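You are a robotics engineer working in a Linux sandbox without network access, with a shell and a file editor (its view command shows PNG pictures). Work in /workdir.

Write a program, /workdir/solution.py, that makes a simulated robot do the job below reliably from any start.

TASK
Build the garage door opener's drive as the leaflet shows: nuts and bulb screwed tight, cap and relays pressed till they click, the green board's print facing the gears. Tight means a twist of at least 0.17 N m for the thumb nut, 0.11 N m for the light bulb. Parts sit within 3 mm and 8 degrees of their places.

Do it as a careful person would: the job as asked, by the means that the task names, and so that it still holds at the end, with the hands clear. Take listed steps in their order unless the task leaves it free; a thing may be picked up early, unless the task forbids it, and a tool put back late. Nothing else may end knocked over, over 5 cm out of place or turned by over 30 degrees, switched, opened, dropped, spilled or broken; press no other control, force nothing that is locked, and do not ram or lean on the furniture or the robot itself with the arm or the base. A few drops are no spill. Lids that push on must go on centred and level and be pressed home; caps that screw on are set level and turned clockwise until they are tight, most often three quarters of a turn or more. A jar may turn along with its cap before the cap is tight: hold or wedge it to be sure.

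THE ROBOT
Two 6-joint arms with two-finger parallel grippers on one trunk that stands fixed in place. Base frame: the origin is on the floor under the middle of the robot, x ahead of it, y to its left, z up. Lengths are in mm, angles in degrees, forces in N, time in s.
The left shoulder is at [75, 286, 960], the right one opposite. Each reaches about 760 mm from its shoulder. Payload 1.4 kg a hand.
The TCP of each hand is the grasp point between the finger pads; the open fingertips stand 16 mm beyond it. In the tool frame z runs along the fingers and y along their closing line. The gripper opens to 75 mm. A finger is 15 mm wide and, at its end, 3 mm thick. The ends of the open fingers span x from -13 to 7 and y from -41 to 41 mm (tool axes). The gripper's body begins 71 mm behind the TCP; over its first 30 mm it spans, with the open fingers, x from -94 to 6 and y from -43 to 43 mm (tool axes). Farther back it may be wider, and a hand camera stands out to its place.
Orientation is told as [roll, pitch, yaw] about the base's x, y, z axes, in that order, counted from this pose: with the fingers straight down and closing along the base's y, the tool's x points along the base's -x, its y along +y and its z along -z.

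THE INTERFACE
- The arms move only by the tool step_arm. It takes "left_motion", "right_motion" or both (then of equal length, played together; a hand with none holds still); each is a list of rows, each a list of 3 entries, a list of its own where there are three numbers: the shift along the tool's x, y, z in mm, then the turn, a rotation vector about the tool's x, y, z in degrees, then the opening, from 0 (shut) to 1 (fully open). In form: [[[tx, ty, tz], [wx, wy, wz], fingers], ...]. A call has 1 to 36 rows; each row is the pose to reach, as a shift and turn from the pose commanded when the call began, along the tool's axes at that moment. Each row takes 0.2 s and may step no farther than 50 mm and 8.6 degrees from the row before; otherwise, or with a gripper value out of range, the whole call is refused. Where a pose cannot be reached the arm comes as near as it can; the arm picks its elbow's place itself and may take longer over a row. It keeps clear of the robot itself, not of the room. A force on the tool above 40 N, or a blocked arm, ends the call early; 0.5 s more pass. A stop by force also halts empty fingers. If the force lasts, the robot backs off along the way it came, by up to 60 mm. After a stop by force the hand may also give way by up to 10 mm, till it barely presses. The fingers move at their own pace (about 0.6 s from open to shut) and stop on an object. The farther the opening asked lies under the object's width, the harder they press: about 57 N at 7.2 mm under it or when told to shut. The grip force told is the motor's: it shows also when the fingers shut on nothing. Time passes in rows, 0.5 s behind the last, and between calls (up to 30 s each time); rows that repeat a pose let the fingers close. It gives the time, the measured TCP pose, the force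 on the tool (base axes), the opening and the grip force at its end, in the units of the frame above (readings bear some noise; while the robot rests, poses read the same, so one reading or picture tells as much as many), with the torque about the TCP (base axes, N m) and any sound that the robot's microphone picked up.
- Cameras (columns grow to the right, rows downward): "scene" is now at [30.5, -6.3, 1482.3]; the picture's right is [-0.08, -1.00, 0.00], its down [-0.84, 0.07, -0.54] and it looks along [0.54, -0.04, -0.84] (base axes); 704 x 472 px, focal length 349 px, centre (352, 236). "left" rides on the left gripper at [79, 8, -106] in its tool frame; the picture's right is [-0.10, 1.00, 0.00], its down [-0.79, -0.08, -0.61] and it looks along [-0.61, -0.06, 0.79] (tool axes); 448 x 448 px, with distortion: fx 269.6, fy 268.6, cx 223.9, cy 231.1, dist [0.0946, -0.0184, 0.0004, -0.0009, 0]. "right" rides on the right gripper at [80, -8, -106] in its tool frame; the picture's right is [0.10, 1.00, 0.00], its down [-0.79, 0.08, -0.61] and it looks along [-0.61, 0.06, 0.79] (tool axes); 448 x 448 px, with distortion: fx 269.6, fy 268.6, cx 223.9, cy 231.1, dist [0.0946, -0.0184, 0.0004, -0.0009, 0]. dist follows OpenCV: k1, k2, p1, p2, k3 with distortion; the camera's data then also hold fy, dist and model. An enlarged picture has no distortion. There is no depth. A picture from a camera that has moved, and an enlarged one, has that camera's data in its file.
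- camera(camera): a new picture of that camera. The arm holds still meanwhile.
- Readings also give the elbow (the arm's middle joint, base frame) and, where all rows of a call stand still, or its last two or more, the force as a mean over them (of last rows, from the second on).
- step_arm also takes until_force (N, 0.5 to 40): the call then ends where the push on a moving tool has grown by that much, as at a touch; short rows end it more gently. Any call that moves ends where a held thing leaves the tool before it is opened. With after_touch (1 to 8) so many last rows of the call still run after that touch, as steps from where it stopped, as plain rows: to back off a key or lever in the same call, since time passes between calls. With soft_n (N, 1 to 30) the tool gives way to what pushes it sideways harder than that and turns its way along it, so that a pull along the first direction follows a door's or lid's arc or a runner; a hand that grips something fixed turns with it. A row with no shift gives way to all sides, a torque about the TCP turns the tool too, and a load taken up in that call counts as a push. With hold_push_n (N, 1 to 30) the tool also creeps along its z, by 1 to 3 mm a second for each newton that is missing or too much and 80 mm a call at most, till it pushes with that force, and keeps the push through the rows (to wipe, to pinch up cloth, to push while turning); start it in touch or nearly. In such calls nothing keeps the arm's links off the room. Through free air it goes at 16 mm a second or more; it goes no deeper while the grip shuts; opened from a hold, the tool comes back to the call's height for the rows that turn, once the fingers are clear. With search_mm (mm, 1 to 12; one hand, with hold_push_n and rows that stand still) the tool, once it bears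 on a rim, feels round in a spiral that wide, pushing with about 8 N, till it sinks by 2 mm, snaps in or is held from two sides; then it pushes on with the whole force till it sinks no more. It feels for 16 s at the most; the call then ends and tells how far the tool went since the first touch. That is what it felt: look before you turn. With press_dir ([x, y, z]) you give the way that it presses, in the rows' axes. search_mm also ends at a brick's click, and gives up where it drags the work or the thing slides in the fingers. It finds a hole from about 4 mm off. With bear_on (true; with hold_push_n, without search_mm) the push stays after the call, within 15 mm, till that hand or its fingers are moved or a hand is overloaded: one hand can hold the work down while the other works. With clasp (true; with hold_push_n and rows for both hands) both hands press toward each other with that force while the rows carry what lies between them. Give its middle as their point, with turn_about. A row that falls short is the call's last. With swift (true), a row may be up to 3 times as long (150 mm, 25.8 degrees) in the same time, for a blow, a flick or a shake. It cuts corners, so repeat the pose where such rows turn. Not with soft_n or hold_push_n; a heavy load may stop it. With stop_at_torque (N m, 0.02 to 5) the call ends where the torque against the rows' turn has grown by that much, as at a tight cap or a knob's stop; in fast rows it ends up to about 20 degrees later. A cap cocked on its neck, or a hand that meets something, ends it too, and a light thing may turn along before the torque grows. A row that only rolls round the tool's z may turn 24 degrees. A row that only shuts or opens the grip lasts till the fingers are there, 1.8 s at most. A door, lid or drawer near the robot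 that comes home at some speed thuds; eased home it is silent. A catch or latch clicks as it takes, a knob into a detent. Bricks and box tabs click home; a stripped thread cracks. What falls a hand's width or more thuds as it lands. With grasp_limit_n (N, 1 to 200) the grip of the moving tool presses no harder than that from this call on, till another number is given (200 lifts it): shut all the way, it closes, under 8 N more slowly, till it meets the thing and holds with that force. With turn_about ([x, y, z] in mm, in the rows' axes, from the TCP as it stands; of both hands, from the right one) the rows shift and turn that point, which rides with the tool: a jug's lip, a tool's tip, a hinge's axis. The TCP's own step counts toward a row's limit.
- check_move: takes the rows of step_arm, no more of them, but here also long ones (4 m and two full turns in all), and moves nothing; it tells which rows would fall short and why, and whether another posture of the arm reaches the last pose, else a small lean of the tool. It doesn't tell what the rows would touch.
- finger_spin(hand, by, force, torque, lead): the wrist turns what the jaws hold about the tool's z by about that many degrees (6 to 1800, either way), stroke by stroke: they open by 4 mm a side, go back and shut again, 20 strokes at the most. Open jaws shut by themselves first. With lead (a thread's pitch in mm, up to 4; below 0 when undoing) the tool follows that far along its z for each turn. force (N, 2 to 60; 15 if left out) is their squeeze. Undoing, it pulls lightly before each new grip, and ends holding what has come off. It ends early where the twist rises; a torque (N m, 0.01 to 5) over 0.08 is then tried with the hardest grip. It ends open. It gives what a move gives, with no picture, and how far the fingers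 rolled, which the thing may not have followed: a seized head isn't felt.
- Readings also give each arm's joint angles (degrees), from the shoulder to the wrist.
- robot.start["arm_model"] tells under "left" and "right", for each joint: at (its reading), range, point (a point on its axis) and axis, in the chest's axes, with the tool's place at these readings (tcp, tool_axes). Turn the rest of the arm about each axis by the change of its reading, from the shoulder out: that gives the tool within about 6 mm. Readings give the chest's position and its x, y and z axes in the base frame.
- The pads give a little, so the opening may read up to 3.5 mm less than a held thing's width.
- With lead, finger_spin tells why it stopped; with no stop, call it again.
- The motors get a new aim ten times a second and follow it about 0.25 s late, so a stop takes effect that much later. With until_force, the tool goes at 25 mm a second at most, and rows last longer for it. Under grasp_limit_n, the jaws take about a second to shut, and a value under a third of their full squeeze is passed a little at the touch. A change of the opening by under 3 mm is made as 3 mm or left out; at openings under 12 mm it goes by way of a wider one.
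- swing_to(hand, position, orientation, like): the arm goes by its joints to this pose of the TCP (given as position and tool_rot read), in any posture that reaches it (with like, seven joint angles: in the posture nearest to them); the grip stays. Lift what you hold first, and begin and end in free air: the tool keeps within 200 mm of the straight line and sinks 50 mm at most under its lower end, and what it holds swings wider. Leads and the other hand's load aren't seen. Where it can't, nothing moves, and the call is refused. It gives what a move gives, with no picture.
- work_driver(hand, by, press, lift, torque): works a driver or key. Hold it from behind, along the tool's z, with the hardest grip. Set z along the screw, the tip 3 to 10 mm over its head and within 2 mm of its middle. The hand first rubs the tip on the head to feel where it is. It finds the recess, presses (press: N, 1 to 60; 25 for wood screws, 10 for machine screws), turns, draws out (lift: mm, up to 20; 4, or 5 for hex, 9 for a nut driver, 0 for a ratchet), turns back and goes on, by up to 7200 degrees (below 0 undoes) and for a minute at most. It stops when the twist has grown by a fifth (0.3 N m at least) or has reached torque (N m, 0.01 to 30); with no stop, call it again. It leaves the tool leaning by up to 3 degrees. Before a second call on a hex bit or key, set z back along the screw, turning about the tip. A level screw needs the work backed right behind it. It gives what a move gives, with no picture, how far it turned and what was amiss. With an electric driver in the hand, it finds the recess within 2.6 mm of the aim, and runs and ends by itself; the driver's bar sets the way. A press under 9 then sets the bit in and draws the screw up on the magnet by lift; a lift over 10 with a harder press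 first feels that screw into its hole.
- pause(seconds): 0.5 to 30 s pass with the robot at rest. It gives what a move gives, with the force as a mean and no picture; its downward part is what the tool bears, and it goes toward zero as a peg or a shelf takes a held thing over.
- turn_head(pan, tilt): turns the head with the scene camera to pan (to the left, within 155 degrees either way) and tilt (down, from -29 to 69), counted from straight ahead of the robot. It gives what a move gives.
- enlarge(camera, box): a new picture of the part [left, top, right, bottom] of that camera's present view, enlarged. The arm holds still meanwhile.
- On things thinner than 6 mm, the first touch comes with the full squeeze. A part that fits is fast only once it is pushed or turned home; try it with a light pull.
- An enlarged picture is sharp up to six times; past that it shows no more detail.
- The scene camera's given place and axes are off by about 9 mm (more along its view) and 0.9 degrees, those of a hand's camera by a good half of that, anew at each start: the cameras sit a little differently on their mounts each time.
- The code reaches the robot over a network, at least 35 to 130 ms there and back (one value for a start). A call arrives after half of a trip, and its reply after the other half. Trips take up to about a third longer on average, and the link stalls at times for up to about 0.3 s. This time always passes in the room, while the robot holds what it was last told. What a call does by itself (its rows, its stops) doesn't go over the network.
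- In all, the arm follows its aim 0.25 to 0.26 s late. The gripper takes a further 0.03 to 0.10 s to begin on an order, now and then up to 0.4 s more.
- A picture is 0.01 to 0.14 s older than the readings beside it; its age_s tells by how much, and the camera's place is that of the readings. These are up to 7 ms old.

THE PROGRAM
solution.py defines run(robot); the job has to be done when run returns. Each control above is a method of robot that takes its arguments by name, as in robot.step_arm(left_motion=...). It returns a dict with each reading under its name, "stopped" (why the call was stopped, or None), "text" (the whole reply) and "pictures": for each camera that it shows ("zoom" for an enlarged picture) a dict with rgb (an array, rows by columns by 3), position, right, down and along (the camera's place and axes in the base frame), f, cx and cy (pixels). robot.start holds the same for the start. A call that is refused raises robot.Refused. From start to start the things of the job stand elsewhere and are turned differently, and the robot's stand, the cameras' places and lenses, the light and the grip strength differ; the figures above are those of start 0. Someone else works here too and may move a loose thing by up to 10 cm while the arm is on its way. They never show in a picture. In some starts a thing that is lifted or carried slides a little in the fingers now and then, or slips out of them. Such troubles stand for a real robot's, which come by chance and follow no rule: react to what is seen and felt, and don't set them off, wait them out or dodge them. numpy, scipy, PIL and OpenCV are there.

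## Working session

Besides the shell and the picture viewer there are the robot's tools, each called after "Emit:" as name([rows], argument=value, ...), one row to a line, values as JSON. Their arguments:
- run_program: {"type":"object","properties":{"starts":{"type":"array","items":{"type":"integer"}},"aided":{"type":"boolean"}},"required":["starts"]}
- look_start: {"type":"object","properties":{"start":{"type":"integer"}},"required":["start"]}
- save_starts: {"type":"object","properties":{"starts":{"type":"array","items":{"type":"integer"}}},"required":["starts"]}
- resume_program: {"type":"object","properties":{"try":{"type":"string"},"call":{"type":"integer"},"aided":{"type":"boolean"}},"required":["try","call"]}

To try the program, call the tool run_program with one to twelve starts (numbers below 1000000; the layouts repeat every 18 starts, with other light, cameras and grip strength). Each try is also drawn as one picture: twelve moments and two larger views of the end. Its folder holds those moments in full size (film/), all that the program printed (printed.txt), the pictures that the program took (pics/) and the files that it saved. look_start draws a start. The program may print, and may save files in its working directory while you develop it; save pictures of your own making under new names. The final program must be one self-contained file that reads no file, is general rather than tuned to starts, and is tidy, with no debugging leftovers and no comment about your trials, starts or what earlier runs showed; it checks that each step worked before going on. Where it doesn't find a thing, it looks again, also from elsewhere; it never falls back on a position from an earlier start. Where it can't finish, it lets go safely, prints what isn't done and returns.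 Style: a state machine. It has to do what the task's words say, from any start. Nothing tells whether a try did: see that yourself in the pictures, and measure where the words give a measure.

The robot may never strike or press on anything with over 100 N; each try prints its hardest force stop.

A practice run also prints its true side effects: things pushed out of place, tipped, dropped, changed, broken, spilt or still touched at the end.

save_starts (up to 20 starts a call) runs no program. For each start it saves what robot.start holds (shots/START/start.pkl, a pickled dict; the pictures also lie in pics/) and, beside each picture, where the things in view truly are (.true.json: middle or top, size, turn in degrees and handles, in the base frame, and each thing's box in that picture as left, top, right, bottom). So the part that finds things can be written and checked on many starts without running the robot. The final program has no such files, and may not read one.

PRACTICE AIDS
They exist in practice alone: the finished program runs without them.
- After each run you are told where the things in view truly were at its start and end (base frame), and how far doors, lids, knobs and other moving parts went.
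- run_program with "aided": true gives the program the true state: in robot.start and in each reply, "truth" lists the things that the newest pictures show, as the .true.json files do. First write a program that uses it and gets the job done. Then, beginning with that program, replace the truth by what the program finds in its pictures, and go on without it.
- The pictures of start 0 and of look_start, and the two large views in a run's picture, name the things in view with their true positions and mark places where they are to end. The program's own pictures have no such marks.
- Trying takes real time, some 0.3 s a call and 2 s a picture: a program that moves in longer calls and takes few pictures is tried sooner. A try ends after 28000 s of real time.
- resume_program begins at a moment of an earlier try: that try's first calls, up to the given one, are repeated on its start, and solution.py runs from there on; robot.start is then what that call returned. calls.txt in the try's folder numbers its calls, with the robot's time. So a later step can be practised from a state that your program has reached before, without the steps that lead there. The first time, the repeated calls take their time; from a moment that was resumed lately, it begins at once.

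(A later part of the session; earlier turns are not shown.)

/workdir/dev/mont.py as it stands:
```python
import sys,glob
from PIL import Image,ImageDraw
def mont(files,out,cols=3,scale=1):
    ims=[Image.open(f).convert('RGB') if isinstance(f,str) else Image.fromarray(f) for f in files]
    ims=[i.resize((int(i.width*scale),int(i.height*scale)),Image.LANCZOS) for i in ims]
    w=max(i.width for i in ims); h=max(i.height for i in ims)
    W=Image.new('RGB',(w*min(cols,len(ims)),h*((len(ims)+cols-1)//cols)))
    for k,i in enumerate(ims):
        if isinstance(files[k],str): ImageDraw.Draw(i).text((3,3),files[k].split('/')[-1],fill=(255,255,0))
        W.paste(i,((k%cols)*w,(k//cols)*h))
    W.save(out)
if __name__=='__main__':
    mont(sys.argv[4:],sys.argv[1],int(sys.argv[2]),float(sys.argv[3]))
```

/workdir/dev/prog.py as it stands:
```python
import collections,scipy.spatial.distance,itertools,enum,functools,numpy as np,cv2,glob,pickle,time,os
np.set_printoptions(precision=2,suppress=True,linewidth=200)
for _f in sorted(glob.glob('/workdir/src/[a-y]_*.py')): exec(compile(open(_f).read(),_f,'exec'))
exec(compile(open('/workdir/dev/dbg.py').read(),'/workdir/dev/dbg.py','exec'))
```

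View /tmp/m.png

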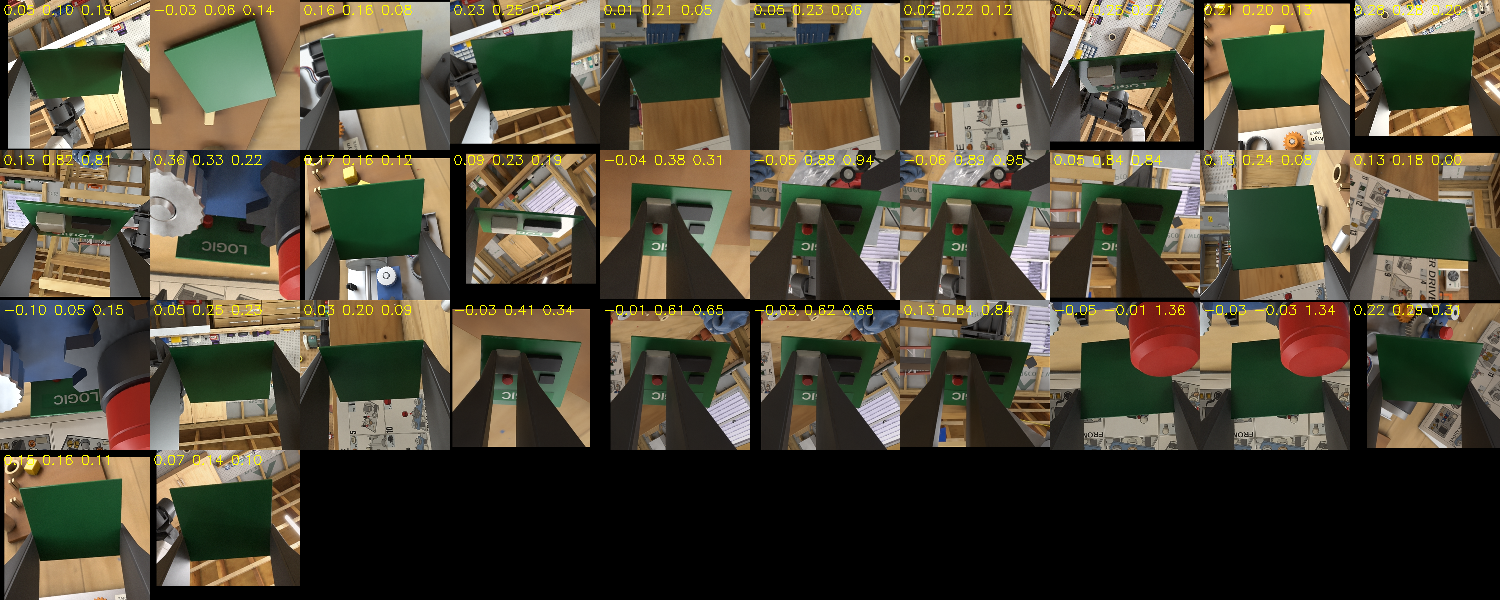

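```bash
cd /workdir; ls; ls runs; df -h /workdir | tail -1; cat /tmp/a.py; cat dev/ld.py
```

```text
dev
pics
runs
shots
solution.py
src
start0
002_start1
003_start0
004_start0
005_start0
005_start1
005_start2
005_start3
006_start0
006_start2
006_start4
006_start9
007_start0
008_start0
008_start1
008_start2
008_start3
008_start4
008_start5
008_start6
008_start7
008_start8
009_start3
009_start6
010_start3
010_start8
011_start10
011_start11
011_start12
011_start13
011_start14
011_start15
011_start16
011_start17
011_start9
012_start109
012_start116
012_start13
012_start3
013_start0
013_start109
013_start116
013_start13
013_start3
013_start4
014_start18
014_start19
014_start20
014_start24
014_start27
014_start28
014_start30
014_start33
017_start21
017_start22
017_start23
017_start25
017_start26
017_start29
017_start31
017_start32
017_start34
017_start35
018_start29
019_start29
020_start22
020_start29
020_start31
020_start35
021_start36
021_start37
021_start38
021_start39
021_start40
021_start41
021_start42
021_start43
021_start44
021_start45
022_start46
022_start47
022_start48
022_start49
022_start50
022_start51
022_start52
022_start53
022_start55
022_start63
023_start54
023_start56
023_start57
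023_start58
023_start59
023_start60
023_start61
023_start62
023_start64
023_start66
023_start68
023_start81
024_start60
025_start60
/dev/vda        252G   61G   22G  74% /
from ld import *
import re
PIECES=[(14,-7.6,14.3,7,7),(-8,-3.5,14,11,5),(-14,-2.5,28,5,3.5),(12.8,-4.4,28.6,3.6,3.6),(0,-.8,46,15,3.5)]
GRID=np.array([(x,0,z) for x in np.linspace(-1,1,15) for z in np.linspace(-1,1,15)])
def contrasts(v,X,others):
    red=v.tones()[...,0].copy(); out=[]
    for x,y,z,w,h in PIECES:
        top=apply(X,(x,y,z)+GRID*(.6*w,0,.6*h)); around=apply(X,(x,-.8,z)+GRID*(w+3,0,h+3))
        if not v.shows(v.project(top)).all() or any(s.hides(apply(inv(T),top),apply(inv(T),v.T[:3,3]),-1.5).any() for s,T in others): out.append(np.nan); continue
        out.append(np.percentile(v.sample(red,top[None]),80)-np.percentile(v.sample(red,around[None]),25))
    return np.array(out)
rows=[];ims=[]
for f in sorted(glob.glob('/workdir/runs/02[123]_*/log.txt')):
    r=f.split('/')[3]; L=open(f).read().split('\n'); on=False; job=None
    for i,l in enumerate(L):
        if re.match('[A-Z_]+ ',l):
            on=l.split()[1]=='board'; st=l.split()[0]
            if on and job is None: job=state(r,int(l.split('call=')[1].split()[0]))
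        m=re.search(r'#(\d+) sight . ([\d.]+) (\d+)',l)
        if on and m and ('mark' in L[i+1] or st=='VERIFY'):
            d,v=pic_of(r,int(m[1])); X=d['X']
            if BOARD.slant(v,X)<0: X=X@BOARD.flip
            w=job.world; b=[t for t in w.loose if t.kind is BOARD]
            others=w.in_the_way(v,apply(X,BOARD.middle),b[0] if b else None)+[(finger_solids(d['gap']),d['tool'])]
            c=contrasts(v,X,others)
            rows.append((r,int(m[1]),st,BOARD.slant(v,X),c))
            ims.append(label(crop(v,apply(X,BOARD.middle),50,150),' '.join('-' if np.isnan(a) else f'{100*a:.0f}' for a in c)))
med=np.array([np.nanmedian(r[4]) if np.isfinite(r[4]).any() else np.nan for r in rows]); sl=np.array([r[3] for r in rows])
print(len(med),np.isnan(med).sum(),np.histogram(med[(sl>.2)&np.isfinite(med)],np.arange(0,.6,.04))[0])
odd=[k for k in np.argsort(med) if sl[k]>.2 and (.09<med[k]<.36 or np.isnan(med[k]))]
print(len(odd)); sheet([ims[k] for k in odd[:70]],10)
import os,sys
os.makedirs('/tmp/w',exist_ok=True); sys.path.insert(0,'/workdir/dev'); os.chdir('/tmp/w')
from prog import *
from mont import mont
class _R:
    start=None; Refused=RuntimeError
def state(run,call):
    job,st=load_state(Counted(_R()),f'/workdir/runs/{run}/st/{call}.pkl'); return job
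def dbgp(run,n): return pickle.load(open(f'/workdir/runs/{run}/dbg/{n:03d}.pkl','rb'))
import builtins,json
from PIL import Image
def pic_of(run,n,steady=False):
    r=f'/workdir/runs/{run}'; d=dbgp(run,n); calls=[int(l.split()[0]) for l in open(r+'/calls.txt') if 'enlarge' in l]; P=sorted(glob.glob(r+'/pics/*_zoom.png'),key=lambda p:int(os.path.basename(p).split('_')[0]))
    f=dict(zip(calls[::-1],P[::-1]))[d['pic']]; p=json.load(open(f[:-4]+'.json')); p['rgb']=np.array(Image.open(f).convert('RGB')); v=View(p,steady); v.T=d['T']; return d,v
def crop(v,P,mm,size=350,gamma=1.0,items=()):
    uv=v.project(P[None])[0]; r=mm*v.scale(P); k=size/(2*r)
    M=np.array([[k,0,-(uv[0]-r)*k],[0,k,-(uv[1]-r)*k]]); im=np.uint8(255*(cv2.warpAffine(v.rgb,M,(size,size),flags=cv2.INTER_CUBIC)/255)**gamma)
    for sh,X in items:
        for u in seen_edges(sh,X,v,most=5000)[1]: cv2.circle(im,tuple(np.rint((M@np.r_[u,1])*8).astype(int)),6,(255,0,255),-1,cv2.LINE_AA,3)
    return im
def sheet(ims,cols,f='/tmp/m.png'):
    ims=list(ims)+[0*ims[0]]*(-len(ims)%cols); cv2.imwrite(f,np.vstack([np.hstack(ims[i:i+cols]) for i in range(0,len(ims),cols)])[...,::-1])
def label(im,t): cv2.putText(im,t,(3,14),0,.45,(255,255,0),1); return im
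print=builtins.print
RUNS={0: '014_start18', 1: '014_start19', 2: '014_start20', 3: '017_start21', 4: '017_start22', 5: '017_start23', 6: '014_start24', 7: '017_start25', 8: '017_start26', 9: '014_start27', 10: '014_start28', 11: '017_start29', 12: '014_start30', 13: '017_start31', 14: '017_start32', 15: '014_start33', 16: '017_start34', 17: '017_start35'}
def states(run): return sorted(int(os.path.basename(f)[:-4]) for f in glob.glob(f'/workdir/runs/{run}/st/*.pkl'))
```

```bash
cd /workdir/src; cat d_things.py
```

```text
# ---------------------------------------------------------------------------------------------
# The kit. Parts have their origin in the middle of their underside; the chassis has it on the
# bench, with x toward the motor and y toward the board
# ---------------------------------------------------------------------------------------------
FLOOR = 6.8
BOSS, STUB, CUP, SOCKET = (-45.0, -4.9), (-45.1, -51.8), (26.1, -52.1), (-99.1, 60.5)
STUDS, RELAY_SOCKETS = [(-89.2, -4.8), (-1.0, -4.9)], [(72.15, -52.3), (106.15, -52.3)]
GUIDES = [(-54.2, 72.3), (4.3, 72.3)]
TRAY_TOP = 12.0


def chassis_shape():
    shape = Shape(2.5).box((-125, -85, 0), (125, 85, FLOOR), 0)
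    for side in (-1, 1):
        shape.path([(-122, 85 * side, FLOOR), (122, 85 * side, FLOOR)], 0.5)
        shape.box((124 * side - 1, -85, 0), (124 * side + 1, 85, 13.6), 0)
        shape.path([(125 * side, -85, 13.6), (125 * side, 85, 13.6)], 0.4)
    shape.path([(-113.4, -75, 7), (-63.2, -75, 7), (-63.2, -48.9, 7), (-113.4, -48.9, 7)], 0.7, closed=True)
    motor = [(31.9, 30.7, 0.6), (31.9, 44.2, 0), (36, 44.2, 0.6), (36, 96.6, 0.6), (31.9, 96.6, 0), (31.9, 110.1, 0.6)]
    shape.lathe(motor, (0, 34.9, 46.3), EX).box((44.7, 10.4, FLOOR), (96, 54.2, 20), 0.4)
    shape.spacing = 1.5
    shape.lathe([(4.4, -24, 0), (4.4, 30.7, 0)], (0, 34.9, 46.3), EX).tube((-64, 34.9, 46.3), 38, 9.5, 0, EX)
    shape.box((-75.9, 27.9, FLOOR), (-69.3, 41, 54.6), 0.7)
    for at, outer, inner, top in ((BOSS, 14.86, 9.96, 24.2), (CUP, 20.8, 18, 25.8), (SOCKET, 17, 13.4, 35.15)):
        shape.lathe([(outer, FLOOR, 1), (outer, top, 1)], (*at, 0), bore=inner).ring((*at, top), inner)
    for at in STUDS:
        shape.lathe([(3.9, FLOOR, 1), (3.9, 95.8, 0), (2.9, 97, 1)], (*at, 0))
    shape.lathe([(6.9, FLOOR, 1), (6.9, 39.5, 1), (3.85, 39.5, 0), (3.85, 62.7, 0), (2.8, 63.9, 1)], (*STUB, 0))
    for x, y in RELAY_SOCKETS:
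        shape.box((x - 13.66, y - 16.6, FLOOR), (x + 13.66, y + 16.6, 14.2), 0.7)
        for side in (-1, 1):
            shape.box((x + 12.08 * side - 1.58, y - 13.5, 12), (x + 12.08 * side + 1.58, y + 13.5, 21.6), 0)
            shape.box((x - 10.5, y + 15.05 * side - 1.55, 12), (x + 10.5, y + 15.05 * side + 1.55, 21.6), 0)
            shape.path([(x + 13.66 * side, y - 13.5, 21.6), (x + 13.66 * side, y + 13.5, 21.6)])
            shape.path([(x - 10.5, y + 16.6 * side, 21.6), (x + 10.5, y + 16.6 * side, 21.6)])
    for x, y in GUIDES:
        shape.box((x - 4.1, y - 4.1, FLOOR), (x + 4.1, y + 4.1, 32.6), 0.6)
    return shape


def tray_shape(side, slab=True, holders=True):
    """A tray's slab with the blocks that parts rest on, its holders, or both."""
    shape = Shape(4)
    if slab:
        shape.box((-110, -120, 0), (110, 120, TRAY_TOP), 0.6)
        for x in (-62, -18) if side == 'left' else ():
            shape.box((x - 5, -18, TRAY_TOP), (x + 5, 18, 21), 0)
    shape.spacing = 2
    if holders and side == 'left':
        shape.lathe([(13, TRAY_TOP, 0.5), (13, 29, 0.5)], (-72, 84, 0), bore=6.5)
        for x in (0.5, 72.5):
            shape.lathe([(4.6, TRAY_TOP, 0), (4.6, 21.3, 1)], (x, -84.5, 0))
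    elif holders:
        shape.lathe([(20.7, TRAY_TOP, 0.5), (20.7, 27.8, 1)], (78.4, 84.6, 0), bore=14)
        for x, y in itertools.product((-27.2, 27.2), (79.9, 88.6)):
            shape.box((x - 4.6, y - 2.4, TRAY_TOP), (x + 4.6, y + 2.4, 36), 0.3)
    return shape


CHASSIS = chassis_shape()
LEAFLET = Shape(6).box((-214, 0, 0), (214, 3, 303), 0).path(
    [(-214, 0, 0), (214, 0, 0), (214, 0, 303), (-214, 0, 303)], closed=True)
LEAFLET_LEAN = turns(0, -31)
GRIP_POINT = np.array([-0.5, 0.0, 9.0])


def tilts(*rings):
    """Orientations with the axis tilted: each ring gives a tilt and in how many directions."""
    return [rot(level(360 * k / count) * tilt) for tilt, count in rings for k in range(count)]


def yawed(step, span, *faces):
    return [turns(2, yaw) @ face for yaw in np.arange(0, span, step) for face in faces or [np.eye(3)]]


EITHER_END = tilts((0, 1), (180, 1))
LEANING = tilts((24, 8), (44, 12), (70, 12), (110, 12), (150, 10))


class Kind:
    """A kind of part. It may rest on a flat surface or lean on something. A grip is its azimuth, the width
    there, its point or height on the axis, and a cost. The part fits its place after any turn by spin, and its
    edges repeat after a turn by pitch."""
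    face = EZ

    def __init__(self, name, colour, count, shape, grips, rests=EITHER_END, leans=LEANING, spin=15, pitch=0,
                 reversible=False, squeeze=200):
        self.name, self.colour, self.count, self.shape, self.grips = name, colour, count, shape, grips
        self.rests, self.leans, self.pitch, self.reversible, self.squeeze = rests, leans, pitch, reversible, squeeze
        self.round = spin < 90
        self.spins = self.spin(np.arange(0, 360, spin))
        skin = np.concatenate(list(shape.hulls()))
        self.height, self.width = skin[:, 2].max(), 2 * norm(skin[:, :2]).max()
        self.middle = EZ * self.height / 2
        self.skin = shape.edges[::max(1, len(shape.edges) // 120), :3]

    @property
    def flip(self):
        return pose(turns(0, 180), 2 * self.middle)

    @staticmethod
    def spin(degrees):
        return pose(turns(2, degrees))

    def at(self, R, middle):
        """The pose with this orientation and this middle."""
        return pose(R, middle - R @ self.middle)

    def slant(self, view, X):
        """The cosine of the angle at which the part's face is seen."""
        return unit(apply(inv(X), view.T[:3, 3]) - self.middle) @ self.face

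    def telling(self, view, X):
        """How surely a picture shows that the part is this way round (up to 1) or the other (down to -1)."""
        return np.clip((abs(self.slant(view, X)) - 0.15) / 0.45, 0, 1)

    def ways(self, X):
        """The poses that come to the same."""
        return np.array([X, X @ self.flip][:1 + self.reversible])

    def sightings(self, poses, view, stiffness, reach, others):
        """Like search, also trying the teeth at other turns."""
        reaches = (10, 7, 5, 3) if view.steady else (16, 11, 7, 5, 3)
        matches = search(self.shape, poses, view, stiffness, reach, others, best=4, reaches=reaches)
        if self.pitch:
            poses = [match.X @ self.spin(self.pitch * k / 4) for match in matches[:2] for k in range(4)]
            matches += search(self.shape, poses, view, stiffness, 4, others, reaches=reaches[-4:])
        return sorted(matches, key=lambda match: -match.evidence)


class Marked(Kind):
    """A part whose outline is much the same either way round; only a mark on its face tells."""

    def telling(self, view, X):
        weight, facing = super().telling(view, X), self.slant(view, X) > 0
        if weight == 0:
            return 0.0
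        shown = np.clip(self.mark(view, X if facing else X @ self.flip), -0.8, 1)
        debug('mark', self.slant(view, X), shown)
        return weight * (shown if facing else -shown)


class Board(Marked):
    """The printed side carries pieces that are not green."""
    face = -EY
    PIECES = np.array([[(x, -7.6, z) for x in (11, 14, 17) for z in (12, 15, 18)]])
    PLAIN = np.array([[(x, -0.8, z) for x in (-12, -4, 4) for z in (35.5, 37.5, 39.5)]])

    @property
    def flip(self):
        return self.spin(180)

    def mark(self, view, X):
        redness = view.tones()[..., 0].copy()
        pieces, plain = (np.median(view.sample(redness, apply(X, grid))) for grid in (self.PIECES, self.PLAIN))
        return (pieces - plain - 0.15) / 0.1


class Relay(Marked):
    """The top carries a label with a fine rim."""
    LABEL = np.array([6.5, 9.0])

    def mark(self, view, X):
        top, axes = apply(X, 2 * self.middle), X[:3, :2].T
        near, grain, far = np.array([
            [line_contrast(view, top + side * self.LABEL[k] * axes[k], (self.LABEL[1 - k] - 2) * axes[1 - k], axes[k])
             for k in (0, 1)] for side in (-1, 0, 1)])
        debug('label', np.sort([*near, *far]) * 100, grain * 100)
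        return 2 * np.log(np.sort([*near, *far])[2] / (0.012 + 1.5 * grain.mean()) + 1e-3)


class Capacitor(Marked):
    """The top carries pins; the bottom is smooth."""
    DISC = np.array([[(x, y, 61.3) for x in np.arange(-15, 15.1, 0.5)] for y in np.arange(-15, 15.1, 0.5)])

    @property
    def flip(self):
        return pose(turns(0, 180), 61 * EZ)

    def mark(self, view, X):
        tones = view.sample(view.tones(), apply(X, self.DISC)) * (2, 2, 1)
        detail = norm(cv2.GaussianBlur(tones, (0, 0), 1) - cv2.GaussianBlur(tones, (0, 0), 3))
        return 2 * np.log(np.percentile(detail[norm(self.DISC[..., :2]) < 10.5], 97) / 0.07 + 1e-3)


def turned_part(profile, bore=0.0, mouths=(), spacing=1.2):
    shape = Shape(spacing).lathe(profile, bore=bore)
    for radius, height in mouths:
        shape.ring(height * EZ, radius)
    return shape


def gear_shape(count, root, tip, rim, hub, height, bore):
    hub = turned_part([(hub, rim, 0.6), (hub, height, 1)], bore, [(bore + 0.1, 0), (bore + 0.1, height)])
    return hub.teeth(count, root, tip, 0, rim, bore)


def plate_shape():
    shape = Shape(1.5).box((-59, -16, 0), (59, 16, 5))
    for (x, radius), z in itertools.product(((-44.1, 4.7), (0, 10), (44.1, 4.7)), (0, 5)):
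        shape.ring((x, 0, z), radius)
    return shape


def board_shape():
    shape = Shape(1.5).box((-30, -0.8, 0), (30, 0.8, 56))
    shape.box((7, -7.6, 7.5), (21, -0.8, 21.2), 0.8).box((-19, -3.5, 9), (3, -0.8, 19), 0.4)
    shape.box((-19, -2.5, 24.7), (-9, -0.8, 31.6), 0.4).tube((12.8, -0.8, 28.6), 4, 3.6, 0, -EY)
    shape.path([(-14.4, -0.9, 49.4), (-14.4, -0.9, 42.5), (-9.4, -0.9, 42.5)])
    return shape.path([(6.3, -0.9, 49.4), (6.3, -0.9, 42.5)])


def bulb_shape():
    neck = [(9.6, 0, 0.7), (13.2, 3.7, 0), (13.2, 21.9, 0.7), (15.86, 32, 0), (19.5, 41.8, 0)]
    return turned_part(neck, spacing=1.5).ball(53.07, 22.5, -30)


BUSHING = Kind(
    'bushing', 'orange', 2,
    turned_part([(9, 0, 1), (9.5, 0.5, 0.5), (9.5, 12.5, 0.6), (13, 12.5, 1), (13, 16.6, 0.5), (12.5, 17.1, 1)], 6.5,
                [(7.15, 0), (7.35, 17.1)]),
    [(0, 26, 16, 0), (0, 26, 18.5, 1), (0, 19, 2, 1), (0, 19, -0.5, 2)], EITHER_END + tilts((74, 18)))
SHAFT = Kind(
    'shaft', 'light', 1,
    turned_part([(4.9, 0, 1.5), (6, 1.1, 0.5), (6, 20.4, 0.5), (9, 20.4, 1), (9, 30.4, 1), (6, 30.4, 1), (6, 102.5, 1),
                 (4.45, 104, 1.5)], spacing=1.5),
    [(0, 12, 80, 0), (0, 12, 94, 0.5), (0, 12, 48, 1)], tilts((0, 1), (92, 36)), tilts((6, 4), (82, 24)))
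DRIVE_GEAR = Kind(
    'drive gear', 'light', 1, gear_shape(32, 26.1, 29, 14.1, 12.5, 28.1, 6.4),
    [(0, 25, 26.5, 0), (0, 25, 28.5, 1), (0, 58, 3, 4)], leans=tilts((19, 12), (90, 12), (145, 12)), pitch=11.25)
LIMIT_GEAR = Kind(
    'limit gear', 'orange', 1, gear_shape(18, 14.1, 17, 10, 8.5, 21.8, 4.25),
    [(0, 17, 22.5, 0), (0, 34, 11, 3), (0, 34, 1, 4)], pitch=20)
SPROCKET = Kind(
    'sprocket', 'dark', 1, gear_shape(8, 14.1, 20, 4.1, 10.8, 16, 6.55), [(0, 21.6, 17, 0), (0, 40, -1, 6)], pitch=45)
SPACER = Kind(
    'spacer', 'dark', 2, turned_part([(7.95, 0, 1), (7.95, 70, 1)], 4.4, [(4.4, 0), (4.4, 70)], 1.5),
    [(0, 16, 60, 0), (0, 16, 45, 1), (0, 16, 20, 2)], tilts((0, 1), (90, 30)), tilts((78, 24)), reversible=True)
PLATE = Kind(
    'plate', 'blue', 1, plate_shape(), [(0, 32, 5, 0), (0, 32, 7, 1), (0, 32, (-42, 0, 5), 8), (0, 32, (42, 0, 5), 8)],
    yawed(7.5, 180), yawed(15, 360, turns(1, 7)), spin=180, reversible=True)
NUT = Kind(
    'thumb nut', 'light', 2,
    turned_part([(8, 0, 1), (8, 4, 0.6)], 4.3, [(5, 0), (4.6, 14)]).teeth(24, 11.5, 12.5, 4, 14, 4.3, pointed=True),
    [(0, 25, 12.5, 0), (0, 25, 16, 1.5), (0, 25, 3, 1.5)], EITHER_END + tilts((90, 18)), pitch=15)
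CAP = Kind(
    'cap', 'red', 1, turned_part([(10, 0, 1), (10, 9, 0.5), (10, 11.5, 1), (8, 13.55, 1)], mouths=[(6.3, 0)]),
    [(0, 20, 13, 0), (0, 20, 15.5, 1.5), (0, 20, 1, 0.5), (0, 20, -2, 2)], EITHER_END + tilts((90, 18)))
BOARD = Board(
    'board', 'green', 1, board_shape(),
    [(azimuth, 60, height, cost) for azimuth in (90, 270) for height, cost in ((47, 0), (53, 1.5), (36, 1), (15, 3))]
    + [(azimuth, 1.6, (x, 0, 50), 2 + abs(x) / 10) for azimuth in (0, 180) for x in (-18, 0, 18)]
    + [(azimuth, 14, (14, -10.7, 14.3), 25) for azimuth in (90, 270)],
    yawed(12, 360), yawed(20, 360, turns(0, -90)), spin=360)
CAPACITOR = Capacitor(
    'capacitor', 'light', 1,
    turned_part([(16, 0, 1), (17.5, 1.5, 1), (17.5, 59.3, 0.7), (16.3, 60, 0), (16.3, 61.3, 1)], spacing=1.5).tube(
        61.3 * EZ, 8, 0.1, widest=8),
    [(0, 35, 48, 0), (0, 35, 32, 0.5), (0, 35, 16, 1)], tilts((0, 1), (90, 30)), tilts((20, 8), (74, 20), (106, 20)))
RELAY = Relay(
    'relay', 'yellow', 2, Shape().bevelled_box((-10, -13, 0), (10, 13, 30), 1.2),
    [(azimuth, width, height, cost) for azimuth, width in ((0, 26), (90, 20))
     for height, cost in ((23, 0), (28, 1), (7, 0.5), (2, 1.5))],
    yawed(15, 180, turns(1, 90), turns(0, 90), np.eye(3)),
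    yawed(20, 360, turns(1, 66), turns(0, 25) @ turns(1, 90)), spin=180)
BULB = Kind(
    'bulb', 'light', 1, bulb_shape(), [(0, 45, 53, 0), (0, 26.4, 12, 2)], tilts((0, 1), (79, 30)),
    tilts((10, 5), (66, 16), (92, 16)), squeeze=25)
KINDS = [PLATE, BOARD, RELAY, CAP, LIMIT_GEAR, BUSHING, DRIVE_GEAR, BULB, CAPACITOR, SPACER, SPROCKET, SHAFT, NUT]


class Step:
    """A part and its seat in the chassis. On its way down it has to find a close fit at each of its gates, so many
    mm over the seat. One that is pressed (with click N at most) or screwed home first comes to rest so high.
    A hidden seat lies behind the gears for the camera of the hand that brings the part."""

    def __init__(self, name, kind, at, height, *gates, rest=0.0, click=0, thread=None, hidden=False):
        self.name, self.kind, self.seat, self.hidden = name, kind, pose(at=(*at, height)), hidden
        self.gates, self.entry, self.rest, self.click, self.thread = gates, gates[0], rest, click, thread


Thread = collections.namedtuple('Thread', 'lead tight squeeze')     # mm a turn, N m, N
NUT_THREAD, BULB_THREAD = Thread(1.25, 0.17, 44), Thread(3.6, 0.11, 14)
STEPS = [
    Step('lower bushing', BUSHING, BOSS, 12.0, 12.3),
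    Step('shaft', SHAFT, BOSS, 8.8, 20.4),
    Step('limit gear', LIMIT_GEAR, STUB, 39.7, 24.2),
    Step('drive gear', DRIVE_GEAR, BOSS, 39.5, 73.3),
    Step('first spacer', SPACER, STUDS[0], FLOOR, 90.2),
    Step('second spacer', SPACER, STUDS[1], FLOOR, 90.2),
    Step('plate', PLATE, BOSS, 76.8, 36.0, 20.2),
    Step('upper bushing', BUSHING, BOSS, 69.3, 43.5, 11.6),
    Step('first thumb nut', NUT, STUDS[0], 81.8, 15.2, rest=8.0, thread=NUT_THREAD),
    Step('second thumb nut', NUT, STUDS[1], 81.8, 15.2, rest=8.0, thread=NUT_THREAD),
    Step('sprocket', SPROCKET, BOSS, 86.4, 26.4),
    Step('cap', CAP, BOSS, 102.5, 10.3, rest=4.0, click=17),
    Step('board', BOARD, np.mean(GUIDES, 0), FLOOR, 25.8, hidden=True),
    Step('capacitor', CAPACITOR, CUP, FLOOR, 19.0),
    Step('first relay', RELAY, RELAY_SOCKETS[0], 15.4, 6.2, rest=2.0, click=27),
    Step('second relay', RELAY, RELAY_SOCKETS[1], 15.4, 6.2, rest=2.0, click=27),
    Step('bulb', BULB, SOCKET, 16.4, 18.8, rest=9.5, thread=BULB_THREAD, hidden=True),
]


# ---------------------------------------------------------------------------------------------
# The hand, in the tool's axes
# ---------------------------------------------------------------------------------------------
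FULLY_OPEN = 75.0
FINGER = np.array([  # z, the back edge's x, and how far the inner and outer face lie beyond the pad
    (16, -4, 0.5, 2.5), (14.5, -6.3, 0.15, 2.75), (-13, -30.2, 1.1, 7.8), (-45, -56, 3, 21.3), (-65, -72, 3, 27.5)])
FINGER_FRONT = 6.5
FINGERTIP = np.array([4.0, 0.0, 16.0])


def finger_section(z):
    return [np.interp(-z, -FINGER[:, 0], column) for column in FINGER[:, 1:].T]


def finger_outline():
    """Edges of the open fingers as the hand's camera sees them."""
    shape = Shape(1.0)
    for side in (-1, 1):
        def corners(*points):
            return [(x, side * (FULLY_OPEN / 2 + y), z) for x, y, z in points]
        shape.path(corners(*[(FINGER_FRONT, outer, z) for z, _, _, outer in FINGER[1:]]))
        shape.path(corners((-6.3, 0.15, 14.5), (-36.75, 1.4, -20.5)))
        shape.path(corners((5, 0.75, 16), (-4, 0.55, 16)), 3)
        shape.path(corners((FINGER_FRONT, 0.3, 0), (FINGER_FRONT, 3.05, -45)), 0.3)
    return shape


def finger_solids(gap):
    """What hides things from the hand's camera."""
    shape = Shape().box((-100, -70, -100), (8, 70, -60), 0)
    levels = [16.5, 9, 0, -12, -26, -42, -60]
    for side, (far, near) in itertools.product((-1, 1), zip(levels, levels[1:])):
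        back, _, outer = finger_section(near)
        low, high = sorted([side * (gap / 2 + 0.6), side * (gap / 2 + outer + 1)])
        shape.box((back - 0.5, low, near), (FINGER_FRONT + 0.5, high, far), 0)
    return shape


def hand_solids(gap):
    """What hides things from other cameras."""
    return finger_solids(gap).box((68, -18, -128), (94, 18, -100), 0).tube((-44, 0, -290), 190, 48)


def hand_spheres(gap, shut=None, margin=0.0):
    """Spheres that cover fingers, gripper, camera and wrist: rows of x, y, z and radius. The fingers may be
    covered at a second gap as well, and the body with a margin."""
    rows = [(x, y, -88, 22) for x in (-76, -44, -12) for y in (-40, 0, 40)]
    rows += [(-92, y, -82, 20) for y in (-25, 0, 25)]
    rows += [(-44, 0, -130, 45), (-44, 0, -180, 45), (-44, 0, -240, 52), (84, 0, -112, 26), (45, 0, -125, 18)]
    for side, z in itertools.product((-1, 1), (14.5, 10, 4.5, -2, -10, -20, -33, -48, -63)):
        back, inner, outer = finger_section(z)
        radius = max(1.5, (outer - inner) / 2)
        count = int(np.clip((FINGER_FRONT - back) / (2.2 * radius), 3, 5))
        for x in np.linspace(back + 0.8 * radius, FINGER_FRONT - 0.8 * radius, count):
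            rows.append((x, side * (gap / 2 + inner + radius), z, radius))
            if shut is not None and z > -40:
                rows.append((x, side * (shut / 2 + inner + radius), z, radius))
    rows = np.array(rows)
    rows[:, 3] += np.interp(rows[:, 2], (-90, -20), (margin, 0))
    return rows
```

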